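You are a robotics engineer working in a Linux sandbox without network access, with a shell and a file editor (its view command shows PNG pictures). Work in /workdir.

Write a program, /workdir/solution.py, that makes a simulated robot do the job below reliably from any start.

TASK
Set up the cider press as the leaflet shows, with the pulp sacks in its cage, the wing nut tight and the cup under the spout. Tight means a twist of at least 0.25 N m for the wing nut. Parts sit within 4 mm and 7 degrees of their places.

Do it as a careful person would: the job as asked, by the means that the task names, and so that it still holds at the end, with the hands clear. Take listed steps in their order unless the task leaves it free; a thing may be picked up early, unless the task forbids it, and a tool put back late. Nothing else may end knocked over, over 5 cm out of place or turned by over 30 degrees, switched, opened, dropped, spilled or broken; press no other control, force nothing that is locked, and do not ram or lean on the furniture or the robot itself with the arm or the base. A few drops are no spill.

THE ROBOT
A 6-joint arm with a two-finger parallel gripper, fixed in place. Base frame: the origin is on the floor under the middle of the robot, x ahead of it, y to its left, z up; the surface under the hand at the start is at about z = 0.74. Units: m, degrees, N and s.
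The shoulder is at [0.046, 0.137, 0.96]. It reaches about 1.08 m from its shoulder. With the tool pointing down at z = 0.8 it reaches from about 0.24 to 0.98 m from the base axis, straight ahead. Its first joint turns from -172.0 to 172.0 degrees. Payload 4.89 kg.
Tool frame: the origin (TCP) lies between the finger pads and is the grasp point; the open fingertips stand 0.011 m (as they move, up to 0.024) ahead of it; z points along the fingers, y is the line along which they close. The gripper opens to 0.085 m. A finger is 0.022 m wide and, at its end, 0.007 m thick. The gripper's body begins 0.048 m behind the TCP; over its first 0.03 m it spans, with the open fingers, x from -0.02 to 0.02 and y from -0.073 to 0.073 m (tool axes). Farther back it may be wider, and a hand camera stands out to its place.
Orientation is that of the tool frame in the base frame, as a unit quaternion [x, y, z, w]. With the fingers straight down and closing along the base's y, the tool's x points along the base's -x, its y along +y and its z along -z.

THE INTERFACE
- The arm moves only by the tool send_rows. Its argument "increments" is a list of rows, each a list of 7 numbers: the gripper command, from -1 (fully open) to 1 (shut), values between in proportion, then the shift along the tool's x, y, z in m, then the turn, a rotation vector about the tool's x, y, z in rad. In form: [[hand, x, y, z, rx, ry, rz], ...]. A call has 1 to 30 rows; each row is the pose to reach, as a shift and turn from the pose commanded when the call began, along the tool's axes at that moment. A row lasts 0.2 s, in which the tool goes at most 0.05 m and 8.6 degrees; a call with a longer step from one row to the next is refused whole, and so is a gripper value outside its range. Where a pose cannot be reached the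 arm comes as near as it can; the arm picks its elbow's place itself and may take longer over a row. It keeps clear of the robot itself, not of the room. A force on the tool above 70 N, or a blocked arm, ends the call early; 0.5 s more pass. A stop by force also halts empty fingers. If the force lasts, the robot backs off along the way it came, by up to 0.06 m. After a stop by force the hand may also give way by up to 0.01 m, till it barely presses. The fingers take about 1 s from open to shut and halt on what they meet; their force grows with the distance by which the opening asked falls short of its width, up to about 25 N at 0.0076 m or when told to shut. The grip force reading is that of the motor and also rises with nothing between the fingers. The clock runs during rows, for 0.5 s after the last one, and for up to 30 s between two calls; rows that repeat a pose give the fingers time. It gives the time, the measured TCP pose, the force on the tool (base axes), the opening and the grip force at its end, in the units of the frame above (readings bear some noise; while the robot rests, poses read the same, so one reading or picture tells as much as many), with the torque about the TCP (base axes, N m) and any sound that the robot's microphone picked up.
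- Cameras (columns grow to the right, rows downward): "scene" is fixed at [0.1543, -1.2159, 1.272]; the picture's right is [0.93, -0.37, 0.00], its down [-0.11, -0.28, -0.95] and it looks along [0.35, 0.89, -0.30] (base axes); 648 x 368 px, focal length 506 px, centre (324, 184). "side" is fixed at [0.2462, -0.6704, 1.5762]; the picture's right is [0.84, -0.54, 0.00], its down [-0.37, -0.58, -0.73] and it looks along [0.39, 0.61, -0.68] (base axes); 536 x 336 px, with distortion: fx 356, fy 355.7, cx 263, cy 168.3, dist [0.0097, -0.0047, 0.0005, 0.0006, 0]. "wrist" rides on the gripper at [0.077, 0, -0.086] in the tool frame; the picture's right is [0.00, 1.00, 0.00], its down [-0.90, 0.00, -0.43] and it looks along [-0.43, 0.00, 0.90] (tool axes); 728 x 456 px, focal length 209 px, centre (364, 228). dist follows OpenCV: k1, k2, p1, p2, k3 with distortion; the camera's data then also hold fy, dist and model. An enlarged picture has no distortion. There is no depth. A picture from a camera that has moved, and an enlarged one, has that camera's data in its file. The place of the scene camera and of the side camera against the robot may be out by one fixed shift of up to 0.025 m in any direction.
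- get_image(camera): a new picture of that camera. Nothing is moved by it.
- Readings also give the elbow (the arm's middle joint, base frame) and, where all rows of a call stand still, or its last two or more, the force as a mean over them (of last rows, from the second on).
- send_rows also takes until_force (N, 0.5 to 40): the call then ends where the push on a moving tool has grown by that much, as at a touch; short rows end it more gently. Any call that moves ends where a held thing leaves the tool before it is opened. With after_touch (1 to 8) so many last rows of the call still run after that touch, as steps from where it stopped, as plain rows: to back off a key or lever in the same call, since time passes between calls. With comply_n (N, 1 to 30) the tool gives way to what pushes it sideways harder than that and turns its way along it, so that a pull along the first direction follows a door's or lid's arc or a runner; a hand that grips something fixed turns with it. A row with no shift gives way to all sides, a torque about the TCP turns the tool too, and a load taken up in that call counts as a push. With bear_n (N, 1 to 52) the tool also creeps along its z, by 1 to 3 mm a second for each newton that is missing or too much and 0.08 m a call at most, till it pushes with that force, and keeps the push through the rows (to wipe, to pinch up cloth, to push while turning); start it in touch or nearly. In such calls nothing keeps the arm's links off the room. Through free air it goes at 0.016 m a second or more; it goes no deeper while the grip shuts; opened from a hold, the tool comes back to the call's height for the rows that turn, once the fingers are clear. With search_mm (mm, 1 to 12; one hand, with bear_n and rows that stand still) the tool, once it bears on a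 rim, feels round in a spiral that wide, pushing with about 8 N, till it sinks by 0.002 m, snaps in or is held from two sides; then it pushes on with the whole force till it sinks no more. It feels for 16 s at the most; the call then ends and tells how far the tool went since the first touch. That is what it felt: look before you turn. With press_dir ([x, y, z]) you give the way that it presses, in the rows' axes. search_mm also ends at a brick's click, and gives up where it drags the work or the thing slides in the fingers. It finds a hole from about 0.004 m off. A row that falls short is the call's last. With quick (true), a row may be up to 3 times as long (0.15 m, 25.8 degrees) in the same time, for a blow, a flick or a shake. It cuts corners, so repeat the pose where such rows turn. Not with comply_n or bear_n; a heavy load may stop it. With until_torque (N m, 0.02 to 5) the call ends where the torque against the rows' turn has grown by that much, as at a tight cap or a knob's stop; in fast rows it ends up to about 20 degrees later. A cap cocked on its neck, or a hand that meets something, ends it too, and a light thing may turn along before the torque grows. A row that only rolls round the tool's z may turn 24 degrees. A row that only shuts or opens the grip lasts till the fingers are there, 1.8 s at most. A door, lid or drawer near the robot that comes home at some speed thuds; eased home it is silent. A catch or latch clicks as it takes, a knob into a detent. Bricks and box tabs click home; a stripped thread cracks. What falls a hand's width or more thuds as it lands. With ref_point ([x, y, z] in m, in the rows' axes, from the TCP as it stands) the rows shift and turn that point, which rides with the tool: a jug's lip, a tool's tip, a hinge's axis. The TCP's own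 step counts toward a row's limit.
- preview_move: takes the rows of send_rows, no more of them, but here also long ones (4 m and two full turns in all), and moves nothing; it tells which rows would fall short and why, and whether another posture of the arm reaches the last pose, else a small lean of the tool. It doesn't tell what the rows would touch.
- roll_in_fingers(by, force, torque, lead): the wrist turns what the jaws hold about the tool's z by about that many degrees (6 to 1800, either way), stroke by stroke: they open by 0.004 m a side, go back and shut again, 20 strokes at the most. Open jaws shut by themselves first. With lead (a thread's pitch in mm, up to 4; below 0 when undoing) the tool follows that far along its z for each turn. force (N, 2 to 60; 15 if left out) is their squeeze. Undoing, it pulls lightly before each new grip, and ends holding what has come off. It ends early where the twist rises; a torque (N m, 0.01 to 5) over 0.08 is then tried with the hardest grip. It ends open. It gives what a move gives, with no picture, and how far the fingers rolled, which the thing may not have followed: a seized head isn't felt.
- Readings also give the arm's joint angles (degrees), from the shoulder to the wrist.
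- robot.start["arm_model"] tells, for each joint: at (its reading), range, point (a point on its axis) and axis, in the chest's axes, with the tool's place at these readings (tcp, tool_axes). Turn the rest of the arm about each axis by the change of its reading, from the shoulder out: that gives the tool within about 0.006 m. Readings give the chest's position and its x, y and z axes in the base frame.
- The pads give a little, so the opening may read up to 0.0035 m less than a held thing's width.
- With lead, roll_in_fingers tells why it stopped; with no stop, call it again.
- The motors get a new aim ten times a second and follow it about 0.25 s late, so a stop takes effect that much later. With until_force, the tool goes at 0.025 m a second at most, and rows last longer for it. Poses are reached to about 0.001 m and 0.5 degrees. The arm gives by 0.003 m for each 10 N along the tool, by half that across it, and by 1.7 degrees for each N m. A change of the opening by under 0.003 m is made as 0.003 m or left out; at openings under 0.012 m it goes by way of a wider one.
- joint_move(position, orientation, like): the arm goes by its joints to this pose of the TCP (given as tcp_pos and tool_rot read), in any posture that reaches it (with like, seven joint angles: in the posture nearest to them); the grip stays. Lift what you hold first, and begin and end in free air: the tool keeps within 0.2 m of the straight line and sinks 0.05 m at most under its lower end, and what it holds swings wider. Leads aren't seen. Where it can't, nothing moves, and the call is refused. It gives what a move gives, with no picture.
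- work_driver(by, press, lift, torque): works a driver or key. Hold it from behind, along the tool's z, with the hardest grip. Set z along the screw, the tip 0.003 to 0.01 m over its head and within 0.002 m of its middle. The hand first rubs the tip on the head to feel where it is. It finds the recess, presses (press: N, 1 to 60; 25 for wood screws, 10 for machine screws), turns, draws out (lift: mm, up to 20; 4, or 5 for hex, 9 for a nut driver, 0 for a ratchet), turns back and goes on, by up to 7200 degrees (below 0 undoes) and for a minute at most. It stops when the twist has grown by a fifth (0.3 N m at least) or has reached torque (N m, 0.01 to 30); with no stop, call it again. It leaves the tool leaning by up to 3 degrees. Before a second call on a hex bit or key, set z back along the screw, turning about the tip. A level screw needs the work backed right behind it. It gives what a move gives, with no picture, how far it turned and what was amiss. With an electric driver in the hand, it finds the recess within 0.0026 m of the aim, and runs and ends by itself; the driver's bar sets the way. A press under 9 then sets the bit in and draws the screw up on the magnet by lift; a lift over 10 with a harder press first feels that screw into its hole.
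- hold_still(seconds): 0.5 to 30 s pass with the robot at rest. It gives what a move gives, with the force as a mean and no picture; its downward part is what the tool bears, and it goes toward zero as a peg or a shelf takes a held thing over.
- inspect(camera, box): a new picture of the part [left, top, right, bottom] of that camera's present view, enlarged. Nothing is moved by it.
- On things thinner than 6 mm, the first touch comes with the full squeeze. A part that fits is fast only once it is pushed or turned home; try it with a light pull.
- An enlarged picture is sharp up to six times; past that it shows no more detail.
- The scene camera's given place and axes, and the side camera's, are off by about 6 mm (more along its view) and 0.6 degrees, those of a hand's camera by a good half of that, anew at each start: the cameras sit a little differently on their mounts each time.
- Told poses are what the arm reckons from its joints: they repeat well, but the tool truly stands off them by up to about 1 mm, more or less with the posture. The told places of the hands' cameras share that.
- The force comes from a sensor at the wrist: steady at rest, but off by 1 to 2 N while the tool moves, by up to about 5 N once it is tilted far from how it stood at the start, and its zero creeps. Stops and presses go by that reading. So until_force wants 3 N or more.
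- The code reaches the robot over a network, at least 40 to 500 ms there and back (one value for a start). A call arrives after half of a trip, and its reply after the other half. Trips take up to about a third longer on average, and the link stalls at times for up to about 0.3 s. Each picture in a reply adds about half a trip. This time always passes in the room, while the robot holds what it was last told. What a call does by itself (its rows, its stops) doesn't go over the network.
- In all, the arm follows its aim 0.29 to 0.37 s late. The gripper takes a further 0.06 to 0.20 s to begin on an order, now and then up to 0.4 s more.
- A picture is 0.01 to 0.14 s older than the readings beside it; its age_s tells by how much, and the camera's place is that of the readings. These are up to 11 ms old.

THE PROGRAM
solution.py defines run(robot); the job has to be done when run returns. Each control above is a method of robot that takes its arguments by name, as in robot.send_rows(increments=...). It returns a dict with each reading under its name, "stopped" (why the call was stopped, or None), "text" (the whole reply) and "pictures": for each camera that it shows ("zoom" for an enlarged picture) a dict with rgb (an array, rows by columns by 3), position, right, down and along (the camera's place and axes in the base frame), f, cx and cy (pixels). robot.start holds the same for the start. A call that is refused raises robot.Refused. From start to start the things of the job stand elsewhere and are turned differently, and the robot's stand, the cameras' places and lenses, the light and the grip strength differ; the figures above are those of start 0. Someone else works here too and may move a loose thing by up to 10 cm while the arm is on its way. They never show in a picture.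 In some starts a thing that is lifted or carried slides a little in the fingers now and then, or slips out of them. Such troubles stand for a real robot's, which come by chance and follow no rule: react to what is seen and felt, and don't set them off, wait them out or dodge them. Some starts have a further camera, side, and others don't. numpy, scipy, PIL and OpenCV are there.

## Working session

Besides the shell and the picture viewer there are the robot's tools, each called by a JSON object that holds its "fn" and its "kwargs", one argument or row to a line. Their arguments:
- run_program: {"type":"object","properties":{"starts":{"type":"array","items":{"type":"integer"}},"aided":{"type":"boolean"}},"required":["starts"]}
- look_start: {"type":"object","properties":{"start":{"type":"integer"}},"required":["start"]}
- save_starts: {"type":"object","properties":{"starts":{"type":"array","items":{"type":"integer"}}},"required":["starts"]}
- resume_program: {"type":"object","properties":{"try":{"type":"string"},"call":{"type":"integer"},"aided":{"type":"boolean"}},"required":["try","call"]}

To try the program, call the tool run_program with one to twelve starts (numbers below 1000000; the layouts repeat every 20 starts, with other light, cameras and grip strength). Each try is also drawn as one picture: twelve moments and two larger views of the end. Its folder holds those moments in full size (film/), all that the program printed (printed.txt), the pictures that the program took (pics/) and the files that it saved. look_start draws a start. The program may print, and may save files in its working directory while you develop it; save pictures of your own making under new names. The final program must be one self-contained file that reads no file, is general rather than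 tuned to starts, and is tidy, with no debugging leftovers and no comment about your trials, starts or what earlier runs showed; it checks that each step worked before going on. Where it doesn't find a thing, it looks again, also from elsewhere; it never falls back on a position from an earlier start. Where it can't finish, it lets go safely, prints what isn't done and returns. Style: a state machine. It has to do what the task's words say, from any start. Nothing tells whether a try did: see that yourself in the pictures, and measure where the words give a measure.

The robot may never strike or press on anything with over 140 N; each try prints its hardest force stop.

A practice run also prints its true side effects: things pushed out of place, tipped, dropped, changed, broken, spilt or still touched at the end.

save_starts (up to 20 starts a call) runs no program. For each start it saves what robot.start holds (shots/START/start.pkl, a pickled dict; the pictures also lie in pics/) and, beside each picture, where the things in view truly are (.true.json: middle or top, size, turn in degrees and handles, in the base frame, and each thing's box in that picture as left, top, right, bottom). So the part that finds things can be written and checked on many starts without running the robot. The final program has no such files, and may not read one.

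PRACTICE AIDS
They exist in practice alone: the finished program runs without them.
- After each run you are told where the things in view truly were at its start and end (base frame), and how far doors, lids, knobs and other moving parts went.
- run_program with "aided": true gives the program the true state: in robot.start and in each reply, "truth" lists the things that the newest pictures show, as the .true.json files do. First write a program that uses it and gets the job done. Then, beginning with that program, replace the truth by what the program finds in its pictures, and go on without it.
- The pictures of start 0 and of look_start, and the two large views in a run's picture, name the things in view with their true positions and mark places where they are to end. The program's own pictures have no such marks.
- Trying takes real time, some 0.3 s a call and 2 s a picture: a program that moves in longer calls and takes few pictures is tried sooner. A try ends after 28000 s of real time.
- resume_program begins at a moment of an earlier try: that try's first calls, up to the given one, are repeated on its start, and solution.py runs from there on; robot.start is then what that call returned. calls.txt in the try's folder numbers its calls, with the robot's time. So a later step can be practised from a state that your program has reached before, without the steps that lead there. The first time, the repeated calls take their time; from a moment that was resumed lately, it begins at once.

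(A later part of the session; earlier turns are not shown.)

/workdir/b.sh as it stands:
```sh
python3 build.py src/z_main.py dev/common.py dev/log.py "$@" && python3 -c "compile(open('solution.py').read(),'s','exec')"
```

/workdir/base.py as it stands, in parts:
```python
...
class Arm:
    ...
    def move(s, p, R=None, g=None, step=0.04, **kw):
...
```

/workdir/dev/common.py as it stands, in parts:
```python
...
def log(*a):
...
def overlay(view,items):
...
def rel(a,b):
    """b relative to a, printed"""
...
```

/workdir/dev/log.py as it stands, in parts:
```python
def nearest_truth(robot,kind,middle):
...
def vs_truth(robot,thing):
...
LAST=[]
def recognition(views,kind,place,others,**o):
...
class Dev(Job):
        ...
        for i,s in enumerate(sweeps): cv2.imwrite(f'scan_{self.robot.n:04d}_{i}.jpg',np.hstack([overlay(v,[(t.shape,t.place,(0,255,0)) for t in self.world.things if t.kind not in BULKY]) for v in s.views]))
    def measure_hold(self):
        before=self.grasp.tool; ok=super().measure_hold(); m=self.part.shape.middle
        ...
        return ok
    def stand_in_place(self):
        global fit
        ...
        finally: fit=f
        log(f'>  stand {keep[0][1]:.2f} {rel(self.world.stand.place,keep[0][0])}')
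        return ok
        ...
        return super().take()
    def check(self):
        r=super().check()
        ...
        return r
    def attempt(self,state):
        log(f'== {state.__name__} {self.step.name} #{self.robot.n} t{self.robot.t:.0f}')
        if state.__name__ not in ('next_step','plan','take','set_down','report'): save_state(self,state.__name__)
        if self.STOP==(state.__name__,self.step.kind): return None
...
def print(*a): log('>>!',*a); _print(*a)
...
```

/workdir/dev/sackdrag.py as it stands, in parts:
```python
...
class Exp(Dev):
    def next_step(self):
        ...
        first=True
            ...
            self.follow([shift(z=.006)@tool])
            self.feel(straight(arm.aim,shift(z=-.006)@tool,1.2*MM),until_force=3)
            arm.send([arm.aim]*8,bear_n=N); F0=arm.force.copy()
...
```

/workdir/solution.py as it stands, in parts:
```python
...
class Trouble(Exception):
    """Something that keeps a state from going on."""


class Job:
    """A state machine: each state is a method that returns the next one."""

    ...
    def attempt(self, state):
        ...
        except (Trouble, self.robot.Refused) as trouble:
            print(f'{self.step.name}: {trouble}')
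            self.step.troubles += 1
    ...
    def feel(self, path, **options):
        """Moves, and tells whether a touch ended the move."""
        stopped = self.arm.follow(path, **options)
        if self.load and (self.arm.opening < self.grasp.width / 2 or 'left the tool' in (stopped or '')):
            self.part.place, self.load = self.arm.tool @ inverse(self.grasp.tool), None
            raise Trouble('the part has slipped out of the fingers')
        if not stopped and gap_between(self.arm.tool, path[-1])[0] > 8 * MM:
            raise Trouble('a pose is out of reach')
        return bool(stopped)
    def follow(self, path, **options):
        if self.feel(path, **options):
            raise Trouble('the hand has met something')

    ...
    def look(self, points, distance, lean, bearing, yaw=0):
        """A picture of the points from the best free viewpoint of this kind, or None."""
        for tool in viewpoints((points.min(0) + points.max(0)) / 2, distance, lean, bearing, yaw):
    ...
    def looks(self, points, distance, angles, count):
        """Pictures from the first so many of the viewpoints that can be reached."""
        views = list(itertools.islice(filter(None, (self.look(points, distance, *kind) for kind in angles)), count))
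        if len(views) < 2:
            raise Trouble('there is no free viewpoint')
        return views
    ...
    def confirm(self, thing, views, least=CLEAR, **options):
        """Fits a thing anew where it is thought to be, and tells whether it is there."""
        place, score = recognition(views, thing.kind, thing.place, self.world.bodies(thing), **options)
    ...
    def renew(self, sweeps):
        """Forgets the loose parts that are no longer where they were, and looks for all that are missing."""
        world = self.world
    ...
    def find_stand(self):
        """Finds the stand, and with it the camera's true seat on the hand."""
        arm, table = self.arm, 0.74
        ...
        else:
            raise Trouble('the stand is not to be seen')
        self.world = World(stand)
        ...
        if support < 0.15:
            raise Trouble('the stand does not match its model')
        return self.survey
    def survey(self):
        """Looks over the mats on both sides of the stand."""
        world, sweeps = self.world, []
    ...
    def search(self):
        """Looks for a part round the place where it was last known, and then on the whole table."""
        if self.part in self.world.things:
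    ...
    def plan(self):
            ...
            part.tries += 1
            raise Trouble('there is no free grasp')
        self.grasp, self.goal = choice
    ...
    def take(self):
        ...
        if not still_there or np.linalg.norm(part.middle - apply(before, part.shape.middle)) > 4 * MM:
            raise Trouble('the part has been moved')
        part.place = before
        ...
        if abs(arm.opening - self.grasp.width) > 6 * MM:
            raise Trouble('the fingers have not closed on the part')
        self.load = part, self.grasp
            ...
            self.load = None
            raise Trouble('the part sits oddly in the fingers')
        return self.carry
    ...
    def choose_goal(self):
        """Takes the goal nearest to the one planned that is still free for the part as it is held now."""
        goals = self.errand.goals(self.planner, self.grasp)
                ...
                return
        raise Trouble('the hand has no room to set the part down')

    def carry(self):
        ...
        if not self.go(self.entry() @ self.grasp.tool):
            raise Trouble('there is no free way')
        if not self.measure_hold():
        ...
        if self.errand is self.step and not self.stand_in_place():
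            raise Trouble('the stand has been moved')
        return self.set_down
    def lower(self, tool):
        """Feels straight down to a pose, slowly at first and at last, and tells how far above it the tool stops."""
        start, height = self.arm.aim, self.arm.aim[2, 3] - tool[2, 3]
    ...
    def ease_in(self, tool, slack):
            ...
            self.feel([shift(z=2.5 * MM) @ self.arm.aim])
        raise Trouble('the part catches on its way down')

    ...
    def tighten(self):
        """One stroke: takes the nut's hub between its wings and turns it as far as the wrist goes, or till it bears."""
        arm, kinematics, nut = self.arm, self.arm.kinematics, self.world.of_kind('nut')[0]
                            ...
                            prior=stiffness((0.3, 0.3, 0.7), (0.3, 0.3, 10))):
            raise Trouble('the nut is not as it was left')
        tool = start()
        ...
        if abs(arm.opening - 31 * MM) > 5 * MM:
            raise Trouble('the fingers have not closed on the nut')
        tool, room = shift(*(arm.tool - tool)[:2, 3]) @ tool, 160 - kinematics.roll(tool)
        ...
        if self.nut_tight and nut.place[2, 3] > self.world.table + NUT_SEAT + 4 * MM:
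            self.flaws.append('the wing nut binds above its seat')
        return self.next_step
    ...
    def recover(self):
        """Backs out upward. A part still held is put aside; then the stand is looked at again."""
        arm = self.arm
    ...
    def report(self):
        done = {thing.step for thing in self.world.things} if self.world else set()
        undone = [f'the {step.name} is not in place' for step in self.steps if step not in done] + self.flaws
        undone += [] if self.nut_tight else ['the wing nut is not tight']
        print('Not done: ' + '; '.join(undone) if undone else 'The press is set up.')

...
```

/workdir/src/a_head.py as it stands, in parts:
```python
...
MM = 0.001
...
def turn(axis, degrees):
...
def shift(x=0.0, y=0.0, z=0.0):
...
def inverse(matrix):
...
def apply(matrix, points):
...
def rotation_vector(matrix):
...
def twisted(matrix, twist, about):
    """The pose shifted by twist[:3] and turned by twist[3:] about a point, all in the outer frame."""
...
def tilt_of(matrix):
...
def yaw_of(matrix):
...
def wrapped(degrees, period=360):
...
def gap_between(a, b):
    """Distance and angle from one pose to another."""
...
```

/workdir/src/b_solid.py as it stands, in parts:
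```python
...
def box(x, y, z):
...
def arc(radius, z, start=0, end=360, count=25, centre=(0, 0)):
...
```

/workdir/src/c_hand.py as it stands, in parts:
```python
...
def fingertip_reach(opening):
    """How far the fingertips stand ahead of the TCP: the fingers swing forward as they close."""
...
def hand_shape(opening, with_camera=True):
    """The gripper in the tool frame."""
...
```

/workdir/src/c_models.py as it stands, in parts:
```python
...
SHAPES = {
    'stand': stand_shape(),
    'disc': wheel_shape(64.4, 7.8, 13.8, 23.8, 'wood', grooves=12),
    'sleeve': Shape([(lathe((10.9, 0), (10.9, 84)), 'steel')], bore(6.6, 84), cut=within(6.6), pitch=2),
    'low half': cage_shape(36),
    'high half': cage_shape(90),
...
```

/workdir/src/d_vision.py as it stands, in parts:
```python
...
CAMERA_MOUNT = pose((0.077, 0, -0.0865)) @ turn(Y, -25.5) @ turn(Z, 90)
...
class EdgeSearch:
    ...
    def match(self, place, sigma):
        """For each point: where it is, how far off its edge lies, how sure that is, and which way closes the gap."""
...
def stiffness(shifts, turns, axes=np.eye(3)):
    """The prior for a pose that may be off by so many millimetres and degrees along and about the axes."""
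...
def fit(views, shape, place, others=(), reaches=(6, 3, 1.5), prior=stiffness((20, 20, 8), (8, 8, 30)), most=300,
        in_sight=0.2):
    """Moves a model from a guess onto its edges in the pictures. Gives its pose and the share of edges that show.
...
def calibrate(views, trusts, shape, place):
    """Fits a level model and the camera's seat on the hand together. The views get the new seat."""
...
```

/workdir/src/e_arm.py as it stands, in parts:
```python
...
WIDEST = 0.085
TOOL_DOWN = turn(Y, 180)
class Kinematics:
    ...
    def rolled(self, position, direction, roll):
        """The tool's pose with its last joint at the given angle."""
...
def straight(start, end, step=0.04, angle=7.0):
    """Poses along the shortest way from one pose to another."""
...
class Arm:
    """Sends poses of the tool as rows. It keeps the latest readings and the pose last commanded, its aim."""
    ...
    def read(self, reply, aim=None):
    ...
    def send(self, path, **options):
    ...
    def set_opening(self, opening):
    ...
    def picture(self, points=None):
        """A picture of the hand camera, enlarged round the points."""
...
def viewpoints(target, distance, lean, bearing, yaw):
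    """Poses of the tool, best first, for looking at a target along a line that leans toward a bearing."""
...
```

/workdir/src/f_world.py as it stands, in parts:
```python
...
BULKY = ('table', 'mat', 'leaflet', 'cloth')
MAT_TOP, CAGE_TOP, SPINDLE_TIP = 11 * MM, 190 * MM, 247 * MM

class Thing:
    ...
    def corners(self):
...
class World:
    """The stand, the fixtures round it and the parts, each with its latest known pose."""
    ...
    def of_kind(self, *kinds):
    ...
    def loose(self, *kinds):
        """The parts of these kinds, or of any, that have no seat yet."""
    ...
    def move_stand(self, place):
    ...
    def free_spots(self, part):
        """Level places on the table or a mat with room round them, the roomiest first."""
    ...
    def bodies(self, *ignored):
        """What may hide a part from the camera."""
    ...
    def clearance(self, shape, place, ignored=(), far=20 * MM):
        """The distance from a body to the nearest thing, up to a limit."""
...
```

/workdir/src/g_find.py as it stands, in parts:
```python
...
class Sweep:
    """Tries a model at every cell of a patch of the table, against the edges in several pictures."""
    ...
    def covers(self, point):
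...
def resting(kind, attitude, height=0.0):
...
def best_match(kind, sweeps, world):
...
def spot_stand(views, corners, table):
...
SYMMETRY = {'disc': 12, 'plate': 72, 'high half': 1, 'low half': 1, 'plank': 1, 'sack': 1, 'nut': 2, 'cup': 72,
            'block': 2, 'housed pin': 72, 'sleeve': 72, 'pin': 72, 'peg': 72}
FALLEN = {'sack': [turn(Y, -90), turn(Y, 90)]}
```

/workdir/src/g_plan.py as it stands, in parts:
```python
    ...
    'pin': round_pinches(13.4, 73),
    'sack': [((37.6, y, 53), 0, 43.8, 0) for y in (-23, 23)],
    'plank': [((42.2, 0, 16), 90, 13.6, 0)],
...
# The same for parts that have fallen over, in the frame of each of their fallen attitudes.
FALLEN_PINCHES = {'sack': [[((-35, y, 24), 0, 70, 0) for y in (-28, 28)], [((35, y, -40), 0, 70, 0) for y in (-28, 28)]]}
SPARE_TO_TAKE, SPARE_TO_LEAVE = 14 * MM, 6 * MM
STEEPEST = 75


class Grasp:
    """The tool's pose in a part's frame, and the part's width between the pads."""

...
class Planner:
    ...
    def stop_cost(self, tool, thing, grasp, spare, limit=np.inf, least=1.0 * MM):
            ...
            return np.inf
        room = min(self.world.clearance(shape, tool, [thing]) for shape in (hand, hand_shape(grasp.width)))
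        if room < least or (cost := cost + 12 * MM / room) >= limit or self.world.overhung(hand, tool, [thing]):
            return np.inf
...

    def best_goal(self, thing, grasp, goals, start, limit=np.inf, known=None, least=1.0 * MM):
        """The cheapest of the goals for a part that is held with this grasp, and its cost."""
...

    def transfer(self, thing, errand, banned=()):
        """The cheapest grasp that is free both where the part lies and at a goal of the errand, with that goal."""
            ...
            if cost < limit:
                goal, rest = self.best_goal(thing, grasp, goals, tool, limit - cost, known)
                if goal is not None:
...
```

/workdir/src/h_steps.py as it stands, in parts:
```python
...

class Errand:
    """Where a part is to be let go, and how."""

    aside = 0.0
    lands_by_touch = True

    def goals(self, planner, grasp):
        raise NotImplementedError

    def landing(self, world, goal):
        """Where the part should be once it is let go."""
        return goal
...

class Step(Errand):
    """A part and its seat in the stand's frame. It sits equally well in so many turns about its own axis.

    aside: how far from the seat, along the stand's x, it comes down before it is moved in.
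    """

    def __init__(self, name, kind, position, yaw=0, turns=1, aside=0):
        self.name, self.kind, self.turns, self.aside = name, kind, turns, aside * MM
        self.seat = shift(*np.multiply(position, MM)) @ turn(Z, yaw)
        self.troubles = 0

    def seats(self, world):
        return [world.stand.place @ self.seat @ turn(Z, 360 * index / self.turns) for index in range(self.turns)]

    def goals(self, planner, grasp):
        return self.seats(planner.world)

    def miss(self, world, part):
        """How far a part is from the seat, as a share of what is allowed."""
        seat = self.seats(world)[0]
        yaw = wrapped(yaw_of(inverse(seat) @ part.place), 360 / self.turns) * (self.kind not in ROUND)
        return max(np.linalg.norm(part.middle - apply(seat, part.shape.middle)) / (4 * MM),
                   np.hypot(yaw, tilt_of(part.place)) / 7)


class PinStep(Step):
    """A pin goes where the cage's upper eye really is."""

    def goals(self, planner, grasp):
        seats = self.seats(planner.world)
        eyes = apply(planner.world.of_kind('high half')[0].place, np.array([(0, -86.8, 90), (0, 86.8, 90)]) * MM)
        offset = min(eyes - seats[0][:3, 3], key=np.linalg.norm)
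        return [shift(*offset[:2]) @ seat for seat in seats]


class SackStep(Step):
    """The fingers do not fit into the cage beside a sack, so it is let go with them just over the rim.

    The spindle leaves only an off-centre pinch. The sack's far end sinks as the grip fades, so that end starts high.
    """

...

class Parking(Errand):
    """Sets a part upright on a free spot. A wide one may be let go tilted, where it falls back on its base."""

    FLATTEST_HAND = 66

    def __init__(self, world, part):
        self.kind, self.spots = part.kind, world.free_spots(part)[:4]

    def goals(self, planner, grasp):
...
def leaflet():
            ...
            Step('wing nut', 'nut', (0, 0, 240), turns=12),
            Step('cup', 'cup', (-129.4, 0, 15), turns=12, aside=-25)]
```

```bash
cd /workdir && cp -r src /tmp/src_v1 && python3 - <<'E'
def sub(path,old,new,count=1):
    s=open(path).read(); assert old in s,(path,old[:60]); open(path,'w').write(s.replace(old,new,count))
def between(path,a,b,new):
    s=open(path).read(); i=s.index(a); j=s.index(b,i) if b else len(s); open(path,'w').write(s[:i]+new+s[j:])

sub('src/f_world.py','MAT_TOP, CAGE_TOP, SPINDLE_TIP = 11 * MM','MAT_TOP, CAGE_TOP, SPINDLE_TIP = 12 * MM')
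sub('src/g_find.py',"FALLEN = {'sack': [turn(Y, -90), turn(Y, 90)]}",
    "FALLEN = {'sack': [turn(Y, -90), turn(Y, 90)], 'sleeve': [turn(Y, 90)], 'pin': [turn(Y, 88)], 'cup': [turn(Y, 86)]}")
P='src/g_plan.py'
sub(P,"'sack': [((37.6, y, 53), 0, 43.8, 0) for y in (-23, 23)],","'sack': [((37.6, y, 48), 0, 43.8, (abs(y) - 19) / 2) for y in (-24, -19, 19, 24)],")
between(P,"FALLEN_PINCHES = {","SPARE_TO_TAKE, SPARE","""FALLEN_PINCHES = {
    'sack': [[((-35, y, 24), 0, 70, 0) for y in (-28, 28)], [((35, y, -40), 0, 70, 0) for y in (-28, 28)]],
    'sleeve': [[((72, 0, -7.5), 90, 21.8, 0)]],
    'pin': [[((80, 0, -1), 90, 13.4, 0)]],
    'cup': [[((34, 0, -8), 90, 49.5, 0)]],
}
""")
sub(P,"SPARE_TO_TAKE, SPARE_TO_LEAVE = 14 * MM, 6 * MM\nSTEEPEST = 75","SPARE_TO_TAKE = 14 * MM\nSTEEPEST = 75")
sub(P,"""        room = min(self.world.clearance(shape, tool, [thing]) for shape in (hand, hand_shape(grasp.width)))
""","""        room = min(self.world.clearance(hand_shape(grasp.opening(gap)), tool, [thing])
                   for gap in np.linspace(0, spare, 2 + int(spare / 0.02)))
""")
between(P,"    def best_goal(","    def transfer(",'''    def best_goal(self, thing, grasp, goals, spare, start, limit, known):
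        """The cheapest of the goals for a part that is held with this grasp, and its cost."""
        best, roll = None, self.kinematics.roll(start)
        for goal in goals:
            tool = goal @ grasp.tool
            key = (tool.round(4) + 0.0).tobytes()
            if key not in known:
                known[key] = self.stop_cost(tool, thing, grasp, spare)
            cost = known[key] + abs(self.kinematics.roll(tool) - roll) / 400
            if cost < limit:
                best, limit = goal, cost
        return best, limit

''')
sub(P,"self.best_goal(thing, grasp, goals, tool, limit - cost, known)","self.best_goal(thing, grasp, goals, errand.spare, tool, limit - cost, known)")

H='src/h_steps.py'
between(H,"class Errand:","    def goals(self, planner, grasp):\n        raise",'''class Errand:
    """Where a part is to be let go, and how.

    aside: how far from the goal, along the stand's x, it comes down before it is moved in.
    overrun: how far past the goal the hand may feel for it. slack: how far short of the goal a touch may come.
    spare: by how much the fingers open.
    """

    aside, overrun, slack, spare = 0.0, 4 * MM, 3.5 * MM, 6 * MM

''')
between(H,"class Step(Errand):","class Parking(",'''class Step(Errand):
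    """A part and its seat in the stand's frame. It sits equally well in so many turns about its own axis."""

    def __init__(self, name, kind, position, yaw=0, turns=1, aside=0):
        self.name, self.kind, self.turns, self.aside = name, kind, turns, aside * MM
        self.seat = shift(*np.multiply(position, MM)) @ turn(Z, yaw)
        self.troubles = 0

    def seats(self, world):
        return [world.stand.place @ self.seat @ turn(Z, 360 * index / self.turns) for index in range(self.turns)]

    def goals(self, planner, grasp):
        return self.seats(planner.world)

    def error(self, world, part):
        """How far the part's middle is shifted from its seat, in the seat's axes, and how far the part is turned."""
        place = inverse(self.seats(world)[0]) @ part.place
        yaw = 0 if self.kind in ROUND else wrapped(yaw_of(place), 360 / self.turns)
        return apply(place, part.shape.middle) - part.shape.middle, yaw

    def miss(self, world, part):
        """How far a part is from the seat, as a share of what is allowed."""
        offset, yaw = self.error(world, part)
        return max(np.linalg.norm(offset) / (4 * MM), np.hypot(yaw, tilt_of(part.place)) / 7)

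    def is_down(self, world, part):
        """Whether the part stands on what is to bear it, at its seat or close by."""
        offset, yaw = self.error(world, part)
        return np.hypot(*offset[:2]) < 15 * MM and abs(offset[2]) < 3.5 * MM and abs(yaw) < 25 and tilt_of(part.place) < 6


class PinStep(Step):
    """A pin goes where the cage's upper eye really is."""

    slack = 9 * MM

    def seats(self, world):
        seats = super().seats(world)
        eyes = apply(world.of_kind('high half')[0].place, np.array([(0, -86.8, 90), (0, 86.8, 90)]) * MM)
        offset = min(eyes - seats[0][:3, 3], key=np.linalg.norm)
        return [shift(*offset[:2]) @ seat for seat in seats]


class SackStep(Step):
    """The fingers do not fit into the cage beside a sack, so it is let go with them just over the rim.

    The spindle leaves only an off-centre pinch. The sack's far end sinks as the grip fades, so that end starts high
    and the fingers open wide.
    """

    overrun, slack, spare = 0.0, 2 * MM, 30 * MM

    def goals(self, planner, grasp):
        side, middle = np.sign(grasp.tool[1, 3]), SHAPES['sack'].middle
        goal = (self.seats(planner.world)[0] @ shift(0.5 * MM, -side * MM) @ shift(*middle) @ turn(X, -10 * side)
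                @ shift(*-middle))
        lowest = apply(goal @ grasp.tool, hand_shape(grasp.width).corners)[:, 2].min()
        return [shift(z=planner.world.table + CAGE_TOP + 2.5 * MM - lowest) @ goal]

    def landing(self, world, goal):
        return self.seats(world)[0]


''')
sub(H,'''    """Sets a part upright on a free spot. A wide one may be let go tilted, where it falls back on its base."""

    FLATTEST_HAND = 66

    def __init__(self, world, part):
        self.kind, self.spots = part.kind, world.free_spots(part)[:4]
''','''    """Sets a part upright on a free spot, a pin into a holder. A sack may be let go tilted, to fall on its base."""

    FLATTEST_HAND = 66
    slack = 15 * MM

    def __init__(self, world, part):
        self.kind, self.spots = part.kind, world.free_spots(part)[:4]
        if part.kind == 'pin':
            others = [pin.middle for pin in world.of_kind('pin') if pin is not part]
            self.spots = [holder.place[:3, 3] for holder in world.of_kind('holder')
                          if all(np.linalg.norm(holder.middle - other) > 0.04 for other in others)]
''')
sub(H,"(-129.4, 0, 15)","(-129.4, 0, 17)")
E
cat > src/z_main.py <<'E'


# ---------------------------------------------------------------------------------------------------------------
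# The job
# ---------------------------------------------------------------------------------------------------------------

FAINT, CLEAR = 0.14, 0.18
TIGHT = 0.42
MOST_TROUBLES, MOST_CORRECTIONS, MOST_STROKES = 8, 4, 24


class Trouble(Exception):
    """Something that keeps a state from going on."""


def surroundings(thing, margin=25 * MM):
    return np.vstack([thing.corners + offset for offset in margin * np.vstack([np.eye(3), -np.eye(3)])])


class Job:
    """A state machine: each state is a method that returns the next one."""

    def __init__(self, robot):
        self.robot, self.arm = robot, Arm(robot)
        self.steps = leaflet()
        self.world = self.planner = None
        self.step = self.steps[0]
        self.errand = self.part = self.grasp = self.origin = self.goal = self.load = None
        self.views, self.banned = [], []
        self.strokes = 0
        self.nut_tight = False

    def run(self):
        state = self.find_stand
        while state:
            state = self.attempt(state)

    def attempt(self, state):
        try:
            return state()
        except (Trouble, self.robot.Refused) as trouble:
            print(f'{self.step.name}: {trouble}')
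            self.step.troubles += 1
            if state == self.give_up:
                return self.report
            if self.step.troubles >= MOST_TROUBLES:
                return self.give_up
            return self.find_stand if state == self.find_stand else self.recover

    # Moving

    def feel(self, path, **options):
        """Moves, and tells whether a touch ended the move."""
        stopped = self.arm.follow(path, **options)
        if self.load and (self.arm.opening < self.grasp.width / 2 or 'left the tool' in (stopped or '')):
            place = self.arm.tool @ inverse(self.grasp.tool)
            below = self.origin, self.errand.landing(self.world, self.goal), shift(z=self.world.table - place[2, 3]) @ place
            self.part.place = next(spot for spot in below if np.hypot(*(spot - place)[:2, 3]) < 0.03)
            self.load = None
            raise Trouble('the part has slipped out of the fingers')
        if not stopped and 'bear_n' not in options and gap_between(self.arm.tool, path[-1])[0] > 8 * MM:
            raise Trouble('a pose is out of reach')
        return bool(stopped)

    def follow(self, path, **options):
        if self.feel(path, **options):
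            raise Trouble('the hand has met something')

    def go(self, tool):
        """Goes up, across and down to a pose; the way down among the things is felt. Tells whether there is a way."""
        legs = self.planner.route(self.arm.aim, tool, self.arm.opening, self.load)
        if legs is None or not self.arm.reaches(sum(legs, [])):
            return False
        clear = self.planner.raised(tool, self.arm.opening, self.planner.safe_height(tool), self.load)
        for leg, options in ((legs[0], {}), (legs[1], {}), ([clear], {}), ([tool], {'until_force': 6})):
            if max(np.divide(gap_between(self.arm.tool, leg[-1]), (2 * MM, 1))) > 1:
                self.follow(leg, **options)
        return True

    def rise(self):
        """Feels straight up till it is clear of the things. If something holds it back, it returns and tells so."""
        start = self.arm.aim
        top = self.planner.raised(start, self.arm.opening, self.planner.safe_height(start), self.load)
        if top[2, 3] > start[2, 3] + MM and self.feel(straight(start, top, 5 * MM), until_force=12):
            self.feel(straight(self.arm.aim, start, 3 * MM), until_force=12)
            return False
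        return True

    def lower(self, tool):
        """Feels straight down to a pose, slowly at first and at last, and tells how far above it the tool stops."""
        start, height = self.arm.aim, self.arm.aim[2, 3] - tool[2, 3]
        path = []
        while height > 0:
            gentle = height < 24 * MM or len(path) < 14
            height = max(0.0, height - (1.2 if gentle else 5) * MM)
            path.append(shift(z=height) @ tool)
        self.feel(path or [start], until_force=4)
        return self.arm.tool[2, 3] - tool[2, 3]

    def ease_in(self, tool):
        """Lowers the part to its goal, and where it catches on an edge, feels round for the way on."""
        errand, centre, lowest = self.errand, np.zeros(3), np.inf
        ring = list(arc(1.3 * MM, 0, 0, 300, 6)) + list(arc(2.6 * MM, 0, 20, 340, 9))
        offsets = [centre]
        while offsets:
            offset = centre + offsets.pop(0)
            target = shift(*offset - errand.overrun * Z) @ tool
            self.feel([shift(z=self.arm.aim[2, 3] - target[2, 3]) @ target], until_force=8)
            height = self.lower(target) - errand.overrun
            if height < errand.slack:
                return
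            if height < lowest - 3 * MM:
                centre, lowest, offsets = offset, height, list(ring)
            elif height < 10 * MM and len(offsets) < len(ring) - 4 and errand.overrun:
                return
            self.feel([shift(z=2.5 * MM) @ self.arm.aim])
        raise Trouble('the part catches on its way down')

    def let_go(self):
        """Opens the fingers a little, after lowering what they hold onto whatever is below it."""
        arm = self.arm
        if self.load:
            self.lower(shift(z=self.world.table - arm.aim[2, 3]) @ arm.aim)
            self.part.place, self.load = arm.tool @ inverse(self.grasp.tool), None
        arm.set_opening(min(max(arm.opening + 6 * MM, arm.asked_opening), WIDEST))

    # Looking

    def look(self, points, distance, lean, bearing, yaw=0):
        """A picture of the points from the best free viewpoint of this kind, or None."""
        for tool in viewpoints((points.min(0) + points.max(0)) / 2, distance, lean, bearing, yaw):
            if self.planner.free(tool, self.arm.opening, None, 30 * MM) and self.go(tool):
                return self.arm.picture(points)
        return None

    def looks(self, points, distance, angles, count):
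        """Pictures from the first so many of the viewpoints that can be reached."""
        views = list(itertools.islice(filter(None, (self.look(points, distance, *kind) for kind in angles)), count))
        if len(views) < 2:
            raise Trouble('there is no free viewpoint')
        return views

    def look_closely(self, things):
        thing = things[0]
        side = (1 if self.arm.tool[1, 3] < thing.middle[1] else -1) * (-1) ** thing.tries
        angles = [(24, 65 * side), (24, -65 * side), (30, 0), (15, 120 * side), (15, -120 * side), (0, 0)]
        return self.looks(np.vstack([surroundings(each) for each in things]), 0.27, angles, 2 + (thing.tries > 0))

    def look_over(self, patch):
        swing = 25 * wrapped(self.step.troubles, 3)
        angles = [(18, 80 + swing, -90), (25, swing, -90), (18, swing - 80, -90), (10, 180, -90), (20, 45), (20, -45)]
        return self.looks(patch + 0.02 * Z, 0.9 * np.ptp(patch, axis=0).max(), angles, 3)

    def confirm(self, thing, views, least=CLEAR, **options):
        """Fits a thing anew where it is thought to be, and tells whether it is there."""
        place, score = recognition(views, thing.kind, thing.place, self.world.bodies(thing), **options)
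        if score >= least:
            thing.place = place
        return score >= least

    def settle(self, thing, step):
        """Measures a part that stands at its seat more finely, with its height and its tilt taken as known."""
        height = step.seats(self.world)[0][2, 3]
        level = shift(*thing.middle[:2], height) @ resting(thing.kind, turn(Z, yaw_of(thing.place)))
        place, score = recognition(self.views, thing.kind, level, self.world.bodies(thing), reaches=(4, 2, 1),
                                   prior=stiffness((5, 5, 0.2), (0.1, 0.1, 5)))
        if score >= FAINT:
            thing.place = place

    def renew(self, sweeps):
        """Forgets the loose parts that are no longer where they were, and looks for all that are missing."""
        world = self.world
        for sweep, thing in itertools.product(sweeps, world.loose()):
            if thing in world.things and sweep.covers(thing.middle) and not self.confirm(thing, sweep.views, FAINT):
                world.things.remove(thing)
        for kind in SYMMETRY:
            kinds = ('holder', 'pin') if kind == 'housed pin' else (kind,)
            wanted = max(1, sum(step.kind == kinds[-1] for step in self.steps))
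            while max(len(world.of_kind(each)) for each in kinds) < wanted:
                score, place = best_match(kind, sweeps, world)
                if score < FAINT:
                    break
                world.things += [Thing(each, place) for each in kinds]

    def holds(self):
        """Two fits of the part in the fingers, each a grasp and a score: close to the grasp known, and anywhere."""
        part = self.part
        part.place = self.arm.tool @ inverse(self.grasp.tool)
        view = self.arm.picture(surroundings(part, 10 * MM))
        expected, axes = view.tool @ inverse(self.grasp.tool), view.tool[:3, :3]
        fits = (recognition([view], part.kind, expected, (), reaches=reaches, prior=stiffness(shifts, turns, axes))
                for reaches, shifts, turns in (((3, 2, 1), (0.8, 0.5, 0.8), (2, 1.5, 3)),
                                               ((10, 6, 3, 2, 1), (8, 0.7, 8), (2, 10, 4))))
        return [(Grasp(inverse(place) @ view.tool, self.grasp.width), score) for place, score in fits]

    def measure_hold(self):
        """Finds how the part sits in the fingers, and tells whether it could be made out.

        That it has slid is believed only where a second picture, with another background, shows the same.
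        """
        (grasp, score), (slid, better) = self.holds()
        if better > 1.3 * score or score < FAINT:
            self.follow([shift(z=0.025) @ self.arm.aim], until_force=8)
            (close, again), (slid_too, better_too) = self.holds()
            if better + better_too > 1.3 * (score + again) and gap_between(slid.tool, slid_too.tool)[0] < 2.5 * MM:
                grasp, score = slid_too, max(better, better_too)
            elif again > score:
                grasp, score = close, again
        if score >= FAINT:
            self.grasp, self.load = grasp, (self.part, grasp)
        return score >= FAINT

    def stand_in_place(self):
        stand = self.world.stand
        view, others = self.arm.picture(surroundings(stand, 0)), self.world.bodies(stand)
        (_, support), (place, better) = (fit([view], stand.shape, stand.place, others, reaches=(reach, 3, 1.5),
                                             prior=stiffness((doubt, doubt, 0.3), (0.1, 0.1, doubt)))
                                         for reach, doubt in ((3, 0.3), (8, 8)))
        return support > 0.1 and (better < 1.3 * support or gap_between(place, stand.place)[0] < 3 * MM)

    # States: finding things

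    def find_stand(self):
        """Finds the stand, and with it the camera's true seat on the hand."""
        arm, table = self.arm, 0.74
        self.world, arm.mount = None, CAMERA_MOUNT
        self.follow([shift(z=max(0.0, 1.2 - arm.tool[2, 3])) @ arm.tool])
        for x, y in np.roll([(0.68, 0.07), (0.62, -0.15), (0.62, 0.3)], -self.step.troubles, axis=0):
            self.follow(arm.kinematics.between(arm.tool, shift(x, y, 1.22) @ TOOL_DOWN))
            stand = spot_stand([arm.picture()], box((0.4, 1), (y - 0.45, y + 0.45), (table,)), table)
            if stand is not None:
                break
        else:
            raise Trouble('the stand is not to be seen')
        self.planner = Planner(World(stand), arm.kinematics)
        points = apply(stand, box((-0.17, 0.11), (-0.11, 0.11), (0, 0.25)))
        views = self.looks(points, 0.35, ((35, 80, 90), (38, 0, 0), (30, -70, -90), (20, 40, 0), (20, -40, 0)), 3)
        trusts = [0.05] * len(views)
        stand, arm.mount, _ = calibrate(views, trusts, SHAPES['stand'], stand)
        for roll in (-135, -45, 45, 135):
            if self.go(arm.kinematics.rolled(apply(stand, (0, 0, SPINDLE_TIP + 0.04)), -Z, roll)):
                views.append(arm.picture(points))
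                trusts.append(0.4)
        stand, arm.mount, support = calibrate(views, trusts, SHAPES['stand'], stand)
        if support < 0.15:
            raise Trouble('the stand does not match its model')
        self.world = World(stand)
        self.planner = Planner(self.world, arm.kinematics)
        return self.survey

    def survey(self):
        """Looks over the mats on both sides of the stand."""
        world, sweeps = self.world, []
        for side, behind in ((-1, 'leaflet'), (1, 'cloth')):
            middle = world.stand.place @ shift(-0.02, 0.29 * side)
            patch = apply(middle, box((-0.33, 0.23), (-0.22, 0.22), (0,)))
            sweeps.append(Sweep(self.look_over(patch), patch, world.table))
            if not world.of_kind(behind):
                mat, _ = fit(sweeps[-1].views, SHAPES['mat'], middle, reaches=(25, 12, 5, 2),
                             prior=stiffness((30, 30, 0.01), (0.05, 0.05, 5)))
                world.things += [Thing('mat', mat), Thing(behind, mat)]
        self.renew(sweeps)
        return self.next_step

    def search(self):
        """Looks for a part round the place where it was last known, and then on the whole table."""
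        if self.part in self.world.things:
            self.world.things.remove(self.part)
        known = len(self.world.loose())
        patch = box((-0.2, 0.2), (-0.18, 0.18), (0,)) + np.r_[self.part.middle[:2], self.world.table]
        self.renew([Sweep(self.look_over(patch), patch, self.world.table)])
        self.step.troubles += 1
        return self.next_step if len(self.world.loose()) > known else self.survey

    def next_step(self):
        done = {thing.step for thing in self.world.things}
        if self.world.of_kind('nut') and not self.world.loose('nut') and not self.nut_tight:
            return self.tighten
        waiting = [step for step in self.steps if step not in done]
        if not waiting:
            return self.withdraw
        self.step = self.errand = waiting[0]
        parts = self.world.loose(self.step.kind)
        if self.step.troubles >= MOST_TROUBLES:
            return self.give_up
        if not parts:
            self.step.troubles += 1
            return self.survey
        self.part = min(parts, key=lambda part: (self.step.miss(self.world, part) > 25, part.tries,
                                                 round(tilt_of(part.place) / 45)))
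        return self.locate

    def locate(self):
        """Looks closely at the part, which is gone, or still to be moved, or down at its seat."""
        part, step, world = self.part, self.step, self.world
        self.arm.asked_opening, self.banned = WIDEST, []
        expected_down = self.errand is step and step.is_down(world, part)
        self.views = self.look_closely([part] + self.twins() * int(expected_down))
        if not self.confirm(part, self.views, FAINT if expected_down else CLEAR, reaches=(8, 4, 2, 1)):
            return self.search
        return self.check if self.errand is step and step.is_down(world, part) else self.plan

    def twins(self):
        """The other one of a pair of sacks, planks or blocks, if it has its seat."""
        return [thing for thing in self.world.of_kind(self.part.kind) if thing.step and thing.kind != 'pin']

    def check(self):
        """Accepts a part that sits well in its seat. One that does not is set right, and so is its twin."""
        part, step, world = self.part, self.step, self.world

        def wants_correction(thing, its_step):
            self.settle(thing, its_step)
            return its_step.miss(world, thing) > 0.6 + 0.1 * thing.tries and thing.tries < MOST_CORRECTIONS

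        if wants_correction(part, step):
            part.tries += 1
            if part.kind == 'sack':
                return self.nudge
            if self.planner.transfer(part, step):
                return self.plan
        for twin in self.twins():
            twin.tries += 1
            if wants_correction(twin, twin.step):
                twin.step = None
        part.step = step
        return self.next_step

    # States: moving a part

    def plan(self):
        """Chooses a grasp. A part that none can seat is set down afresh, or a neighbour makes room for it."""
        part, world = self.part, self.world
        choice = self.planner.transfer(part, self.errand, self.banned)
        if choice is None and self.errand is self.step:
            self.errand = Parking(world, part)
            choice = self.planner.transfer(part, self.errand, self.banned)
        if choice:
            self.grasp, self.goal = choice
            return self.take
        part.tries += 1
        if part.kind == 'sleeve' and tilt_of(part.place) > 45:
            part.place = twisted(part.place, np.r_[0, 0, 0, 0, 0, np.pi], part.middle)
        if part.tries > 1:
            for other in sorted(world.loose(), key=lambda other: np.linalg.norm(other.middle - part.middle))[1:4]:
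                if self.planner.transfer(other, errand := Parking(world, other)):
                    self.part, self.errand = other, errand
                    self.step.troubles += 1
                    return self.locate
        raise Trouble('there is no free grasp')

    def take(self):
        arm, part = self.arm, self.part
        arm.asked_opening = self.grasp.opening(SPARE_TO_TAKE)
        tool = part.place @ self.grasp.tool
        if not self.go(shift(z=part.corners[:, 2].max() + 0.05 - tool[2, 3]) @ tool):
            self.banned.append(self.grasp)
            return self.plan
        view, before = arm.picture(surroundings(part)), part.place
        still_there = self.confirm(part, [view], FAINT, prior=stiffness((5, 5, 0.7), (1, 1, 5), before[:3, :3]))
        if not still_there or np.linalg.norm(part.middle - apply(before, part.shape.middle)) > 4 * MM:
            raise Trouble('the part has been moved')
        part.place = before
        is_down = self.errand is self.step and self.step.is_down(self.world, part)
        if not is_down:
            self.confirm(part, self.views + [view], FAINT, reaches=(3, 1.5))
        tool = part.place @ self.grasp.tool
        self.follow([shift(z=arm.aim[2, 3] - 0.015 - tool[2, 3]) @ tool])
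        self.follow(straight(arm.aim, tool, 3 * MM), until_force=5)
        arm.set_opening(0)
        if abs(arm.opening - self.grasp.width) > 6 * MM:
            raise Trouble('the fingers have not closed on the part')
        self.load, self.origin = (part, self.grasp), part.place
        if is_down:
            self.goal = min(self.step.seats(self.world), key=lambda seat: gap_between(seat, part.place)[1])
            return self.slide
        if not self.rise() or not self.measure_hold():
            self.let_go()
            raise Trouble('the part does not come up as it should')
        return self.carry

    def entry(self):
        """The tool's pose over the goal where the part is still well clear of everything."""
        place = shift(*self.errand.aside * self.world.stand.place[:3, 0]) @ self.goal
        height = 0.2
        while height > 0.025 and self.world.clearance(self.part.shape, shift(z=height - 0.004) @ place,
                                                      [self.part]) > 10 * MM:
            height -= 0.004
        return shift(z=height) @ place @ self.grasp.tool

    def choose_goal(self):
        """Takes the goal nearest to the one planned that is still free for the part as it is held now."""
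        goals = self.errand.goals(self.planner, self.grasp)
        for goal in sorted(goals, key=lambda goal: np.dot(gap_between(goal, self.goal), (1000, 1))):
            tool = goal @ self.grasp.tool
            if self.planner.stop_cost(tool, self.part, self.grasp, self.errand.spare, least=0.1 * MM) < np.inf:
                self.goal = goal
                return
        raise Trouble('the hand has no room to set the part down')

    def carry(self):
        self.choose_goal()
        if not self.go(self.entry()):
            raise Trouble('there is no free way')
        if not self.measure_hold() and self.errand is self.step:
            raise Trouble('the part sits oddly in the fingers')
        if self.errand is self.step and not self.stand_in_place():
            raise Trouble('the stand has been moved')
        return self.set_down

    def set_down(self):
        self.choose_goal()
        self.follow([self.entry()], until_force=6)
        self.ease_in(shift(*self.errand.aside * self.world.stand.place[:3, 0]) @ self.goal @ self.grasp.tool)
        return self.slide if self.errand.aside else self.release

    def slide(self):
        """Moves a part that stands close to its goal onto it, barely lifted."""
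        tool, lifted = self.goal @ self.grasp.tool, shift(z=1.5 * MM) @ self.arm.aim
        over = shift(z=lifted[2, 3] - tool[2, 3]) @ tool
        self.feel([lifted], until_force=8)
        self.feel(straight(lifted, over, 1.5 * MM, 1), until_force=4)
        self.lower(shift(z=-4 * MM) @ self.arm.aim)
        return self.release

    def release(self):
        arm, errand = self.arm, self.errand
        self.part.place, self.load = errand.landing(self.world, self.goal), None
        arm.set_opening(self.grasp.opening(errand.spare))
        self.follow(errand.retreat(arm.aim), until_force=8)
        return self.locate if errand is self.step else self.next_step

    def nudge(self):
        """Drags a sack to its seat with the fingertips pressed on its top. The sack and the arm give before it slides."""
        arm, sack, seat = self.arm, self.part, self.step.seats(self.world)[0]
        offset, yaw = self.step.error(self.world, sack)
        arm.asked_opening = 34 * MM
        touch = shift(42 * MM, 0, sack.shape.bounds[1, 2] + fingertip_reach(arm.asked_opening))
        tools = [sack.place @ touch @ turn(Z, flip) @ TOOL_DOWN for flip in (0, 180)]
        tool = min(tools, key=self.planner.reach_cost)
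        if not self.go(shift(z=0.035) @ tool):
            raise Trouble('there is no free way')
        if self.lower(shift(z=-5 * MM) @ tool) > 10 * MM:
            raise Trouble('the hand has met something')
        arm.send([arm.aim] * 8, bear_n=9)
        drag = -offset[:2] - np.clip(offset[:2] / (1.5 * MM), -1, 1) * (3.5 * MM, 2 * MM)
        end = twisted(arm.aim, np.r_[seat[:3, :2] @ drag, 0, 0, -np.radians(yaw)], arm.aim[:3, 3])
        self.feel(straight(arm.aim, end, 0.7 * MM, 0.7), bear_n=9)
        self.follow([shift(z=height) @ arm.aim for height in (4 * MM, 0.035)])
        return self.locate

    # States: the nut

    def tighten(self):
        """One stroke: takes the nut's hub between its wings and turns it as far as the wrist goes, or till it bears."""
        arm, kinematics, nut = self.arm, self.arm.kinematics, self.world.of_kind('nut')[0]
        self.strokes += 1
        if self.strokes > MOST_STROKES:
            return self.give_up
        grip = shift(z=5 * MM + fingertip_reach(31.6 * MM)) @ turn(Z, 90) @ TOOL_DOWN

        def start():
            level = shift(*nut.place[:3, 3]) @ turn(Z, yaw_of(nut.place)) @ grip
            return kinematics.rolled(level[:3, 3], -Z, wrapped(kinematics.roll(level) + 65, 180) - 65)

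        arm.asked_opening, hover = 46 * MM, shift(z=36 * MM) @ start()
        if gap_between(arm.aim, hover)[0] < 10 * MM:
            self.follow(kinematics.between(arm.aim, hover))
        elif not self.go(hover):
            raise Trouble('there is no free way')
        view = arm.picture(surroundings(nut, 10 * MM))
        place, score = max((recognition([view], 'nut', nut.place @ turn(Z, lag), self.world.bodies(nut),
                                        prior=stiffness((0.3, 0.3, 0.7), (0.3, 0.3, 10))) for lag in (0, 15, 30, -15)),
                           key=lambda match: match[1])
        if score < FAINT:
            raise Trouble('the nut is not as it was left')
        nut.place = place
        tool = start()
        self.follow(kinematics.between(arm.aim, shift(z=34 * MM) @ tool))
        self.follow(straight(arm.aim, tool, 4 * MM), until_force=5)
        idle = arm.torque[2]
        arm.set_opening(0)
        if abs(arm.opening - 31 * MM) > 5 * MM:
            raise Trouble('the fingers have not closed on the nut')
        tool, room = shift(*(arm.tool - tool)[:2, 3]) @ tool, 160 - kinematics.roll(tool)
        path = [shift(z=-NUT_PITCH * angle / 360) @ tool @ turn(Z, angle) for angle in np.arange(5, room, 5)]
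        if self.feel(path, until_torque=0.12, until_force=12):
            self.nut_tight = self.draw_up(idle)
        turned = kinematics.roll(arm.tool) - kinematics.roll(tool)
        nut.place = (shift(*arm.tool[:2, 3], nut.place[2, 3] - NUT_PITCH * turned / 360)
                     @ turn(Z, yaw_of(nut.place) - turned))
        arm.set_opening(46 * MM)
        self.follow([shift(z=36 * MM) @ arm.aim])
        return self.next_step

    def draw_up(self, idle):
        """Turns on in small steps, and tells whether the twist has come to what is wanted."""
        arm, twists = self.arm, [0.0]
        while arm.kinematics.roll(arm.aim) < 168 and len(twists) < 45 and np.linalg.norm(arm.force) < 15:
            self.feel([arm.aim @ turn(Z, 3 if twists[-1] < TIGHT else 0)] * 4)
            twists.append(arm.torque[2] - idle)
            if np.mean(twists[-3:]) >= TIGHT:
                return True
        return False

    # States: trouble, and the end

    def recover(self):
        """Backs out upward. A part still held is put aside; then the stand is looked at again."""
        if self.load and self.rise():
            self.errand, self.goal = Parking(self.world, self.part), self.origin
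            return self.carry
        self.let_go()
        return self.recheck_stand if self.rise() else self.report

    def recheck_stand(self):
        stand = self.world.stand
        self.arm.asked_opening = WIDEST
        views = self.looks(surroundings(stand, 0), 0.35, ((30, 70), (30, -70), (35, 0), (10, 0)), 2)
        level = stiffness((10, 10, 0.3), (0.05, 0.05, 10))
        place, support = fit(views, stand.shape, stand.place, self.world.bodies(stand), prior=level)
        if support < 0.15:
            place = spot_stand(views, box((-0.15, 0.15), (-0.15, 0.15), (0,)) + stand.middle, self.world.table)
            if place is None:
                raise Trouble('the stand is not to be seen')
            place, _ = fit(views, stand.shape, place, prior=level)
        if max(np.divide(gap_between(place, stand.place), (2 * MM, 1))) > 1:
            self.world.move_stand(place)
        return self.next_step

    def withdraw(self):
        self.arm.asked_opening = WIDEST
        self.follow([self.planner.raised(self.arm.aim, WIDEST, self.world.table + 0.3)])
        return self.report

    def give_up(self):
        """Sets down whatever is held and lifts the hand clear."""
        if self.world:
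            self.let_go()
            self.rise()
        return self.report

    def report(self):
        seated = {thing.step: thing for thing in self.world.things} if self.world else {}
        undone = [f'the {step.name} is not in place' for step in self.steps
                  if step not in seated or step.kind != 'nut' and step.miss(self.world, seated[step]) > 1]
        if not self.nut_tight:
            undone.append('the wing nut is not tight')
        elif self.world.of_kind('nut')[0].place[2, 3] > self.world.table + NUT_SEAT + 4 * MM:
            undone.append('the wing nut binds above its seat')
        print('Not done: ' + '; '.join(undone) if undone else 'The press is set up.')


def run(robot):
    Job(robot).run()
E
python3 - <<'E'
def between(path,a,b,new):
    s=open(path).read(); i=s.index(a); j=s.index(b,i) if b else len(s); open(path,'w').write(s[:i]+new+s[j:])
L='/workdir/dev/log.py'
between(L,"    def measure_hold(self):","    def stand_in_place",'''    def holds(self):
        before=self.grasp.tool; r=super().holds(); m=self.part.shape.middle; view=LAST[0][0][0]; txt=''
        for g,sc in r:
            txt+=f" {sc:.2f} {(apply(inverse(g.tool),m)-apply(inverse(before),m))/MM} {np.degrees(rotation_vector(inverse(g.tool)@before)).round()}"
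        self.part.place=view.tool@inverse(before)
        log(f'>  hold#{self.robot.n}{txt} gap {self.arm.opening/MM:.1f} prior',vs_truth(self.robot,self.part))
        cv2.imwrite(f'hold_{self.robot.n:04d}.jpg',overlay(view,[(self.part.shape,view.tool@inverse(g.tool),c) for (g,_),c in zip(r,((0,255,0),(255,0,255)))]))
        return r
    def settle(self,thing,step):
        before=thing.place; super().settle(thing,step)
        log(f'>  settle {thing.kind} {LAST[-1][2][1]:.2f} error {step.error(self.world,thing)[0]/MM} {step.error(self.world,thing)[1]:.0f}',vs_truth(self.robot,thing))
        x=nearest_truth(self.robot,thing.kind,thing.middle); st=nearest_truth(self.robot,'stand',thing.middle) or ([x for x in self.robot.truth if 'stand' in x['name']]+[None])[0]
        if x and st:
            S=shift(*st['centre'][:2],.74)@turn(Z,st['yaw']+90)@shift(.0325); seat=S@step.seat
            log(f">> {step.name}: miss {step.miss(self.world,thing):.2f} TRUE {(apply(inverse(S),x['centre'])/MM-apply(step.seat,thing.shape.middle)/MM).round(1)} yaw {0 if thing.kind in ROUND else wrapped(x['yaw']+90-yaw_of(seat),360/step.turns):.0f} tilt {x['tilt']} t{self.robot.t:.0f}")
''')
between(L,"    def check(self):","    def attempt","")
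s=open(L).read()
s=s.replace("log(f'>  stand {keep[0][1]:.2f} {rel(self.world.stand.place,keep[0][0])}')","log(f'>  stand {keep[0][1]:.2f}/{keep[1][1]:.2f} {rel(self.world.stand.place,keep[1][0])}')")
s=s.replace("('next_step','plan','take','set_down','report')","('next_step','plan','take','set_down','report','check','slide','release')")
open(L,'w').write(s)
E
cat t6.py; sh b.sh
```

```text
from data import *
import sys
np.set_printoptions(precision=1,suppress=True,linewidth=160)
GT=pickle.load(open('gt.pkl','rb'))
t=time.time()
def world_of(run):
    V,Q=calibrated(run); W=World(Q)
    for side,vs in ((-1,V[6:9]),(1,V[9:12])):
        P,sc=fit(vs,SHAPES['mat'],Q@shift(-.02,side*.29),reaches=(25,12,5,2),prior=stiffness((30,30,.01),(.05,.05,5)))
        W.things+=[Thing('mat',P),Thing('leaflet' if side<0 else 'cloth',P)]
    for n,P,sc,x in GT[run]:
        if n=='pin':
            P=shift(*x['centre'][:2],.752)
            W.things.append(Thing('holder',P))
        W.things.append(Thing(n,P))
    return W
if __name__=='__main__':
  for run in RUNS:
    s=int(run.split('start')[1])%20
    if str(s) not in sys.argv[1:]: continue
    K=Kinematics(pickle.load(open(f'shots/{s}/start.pkl','rb')))
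    W=world_of(run); PL=Planner(W,K); line=f'{s}: '; t=time.time()
    for st in leaflet():
        th=W.loose(st.kind)[0]
        for er in (st,None,st):
            er=er or Parking(W,th)
            r=PL.transfer(th,er)
            if r:
                g,goal=r; a,b=th.place@g.tool,goal@g.tool
                ro=PL.route(a,b,g.width,(th,g))
                line+=f"{st.kind[:4] if er is st else f'PARK tilt{tilt_of(goal):.0f} {apply(inverse(W.stand.place),goal[:3,3])/MM}'} {lean_of(a):.0f}/{lean_of(b):.0f}{'' if ro else ' NOROUTE'} "
                th.place=er.landing(W,goal)
                if er is st: break
            else: line+=f'{st.kind[:4]} NONE '
        th.step=st
    print(line,round(time.time()-t),flush=True)
```

```bash
cd /workdir && python3 - <<'E'
def sub(path,old,new,count=1):
    s=open(path).read(); assert old in s,(path,old[:60]); open(path,'w').write(s.replace(old,new,count))
M='src/z_main.py'
sub(M,"        arm.set_opening(min(max(arm.opening + 6 * MM, arm.asked_opening), WIDEST))","        if arm.asked_opening == 0:\n            arm.set_opening(min(arm.opening + 6 * MM, WIDEST))")
sub(M,"""reaches=(8, 4, 2, 1)):
            return self.search
        return self.check if""","""reaches=(8, 4, 2, 1)):
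            part.tries += 1
            return self.locate if expected_down and part.tries < 3 else self.search
        return self.check if""")
E
export OMP_NUM_THREADS=1; (timeout 560 python3 -u t6.py 0 1 3 4 5 6 7 8 9 10 > /tmp/a.txt 2>&1 &) ; timeout 560 python3 -u t6.py 11 12 13 14 15 16 17 18 19 2 > /tmp/b.txt 2>&1; sleep 5; cat /tmp/a.txt /tmp/b.txt | sed 's/disc.*pin [0-9/]* sack/sack/; s/plan.*nut [0-9/]* //' | cut -c1-220; grep -c 'NONE\|NOROUTE' /tmp/a.txt /tmp/b.txt
```

```text
0: sack NONE PARK tilt24 [-232.6  137.3    6.2] 35/66 sack 20/30 sack 29/30 cup 10/10  18
1: sack 19/30 sack 20/30 cup 11/10  11
3: sack 22/30 sack 21/30 cup 10/10  12
5: sack NONE PARK tilt24 [  12.  -245.5   35.1] 20/66 sack 20/30 sack 30/30 cup 11/10  14
6: sack 19/30 sack 20/30 cup 10/10  12
7: sack 21/30 sack 11/30 cup 10/10  12
8: sack 27/30 sack 20/30 cup 10/10  12
9: sack NONE PARK tilt24 [  3.5 388.3  14.6] 24/66 sack 20/30 sack 19/30 cup 11/10  13
10: sack 29/30 sack 20/30 cup 10/10  12
2: sack 31/30 sack 19/40 cup 16/16  16
11: sack 20/30 sack 20/30 cup 9/10  12
12: sack 19/30 sack 19/30 plan 1/0 plan 3/0 bloc 30/30 bloc 30/30 plat 1/0 nut NONE nut NONE nut NONE cup 11/10  12
13: sack 20/30 sack 13/30 cup 10/10  11
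14: sack 20/30 sack 16/30 cup 22/20  11
15: sack 20/30 sack 19/30 cup 11/10  12
16: sack 28/30 sack 20/30 cup 11/10  12
17: sack NONE PARK tilt24 [-55.1 268.2  18.3] 36/66 sack 20/30 sack 22/30 cup 10/10  14
18: sack NONE PARK tilt24 [-262.9  369.8   22.7] 32/66 sack 20/30 sack 21/40 cup 10/10  14
19: sack NONE PARK tilt24 [  7.4 356.7  18.3] 35/66 sack 20/30 sack 28/30 cup 9/10  14
/tmp/a.txt:3
/tmp/b.txt:4
```

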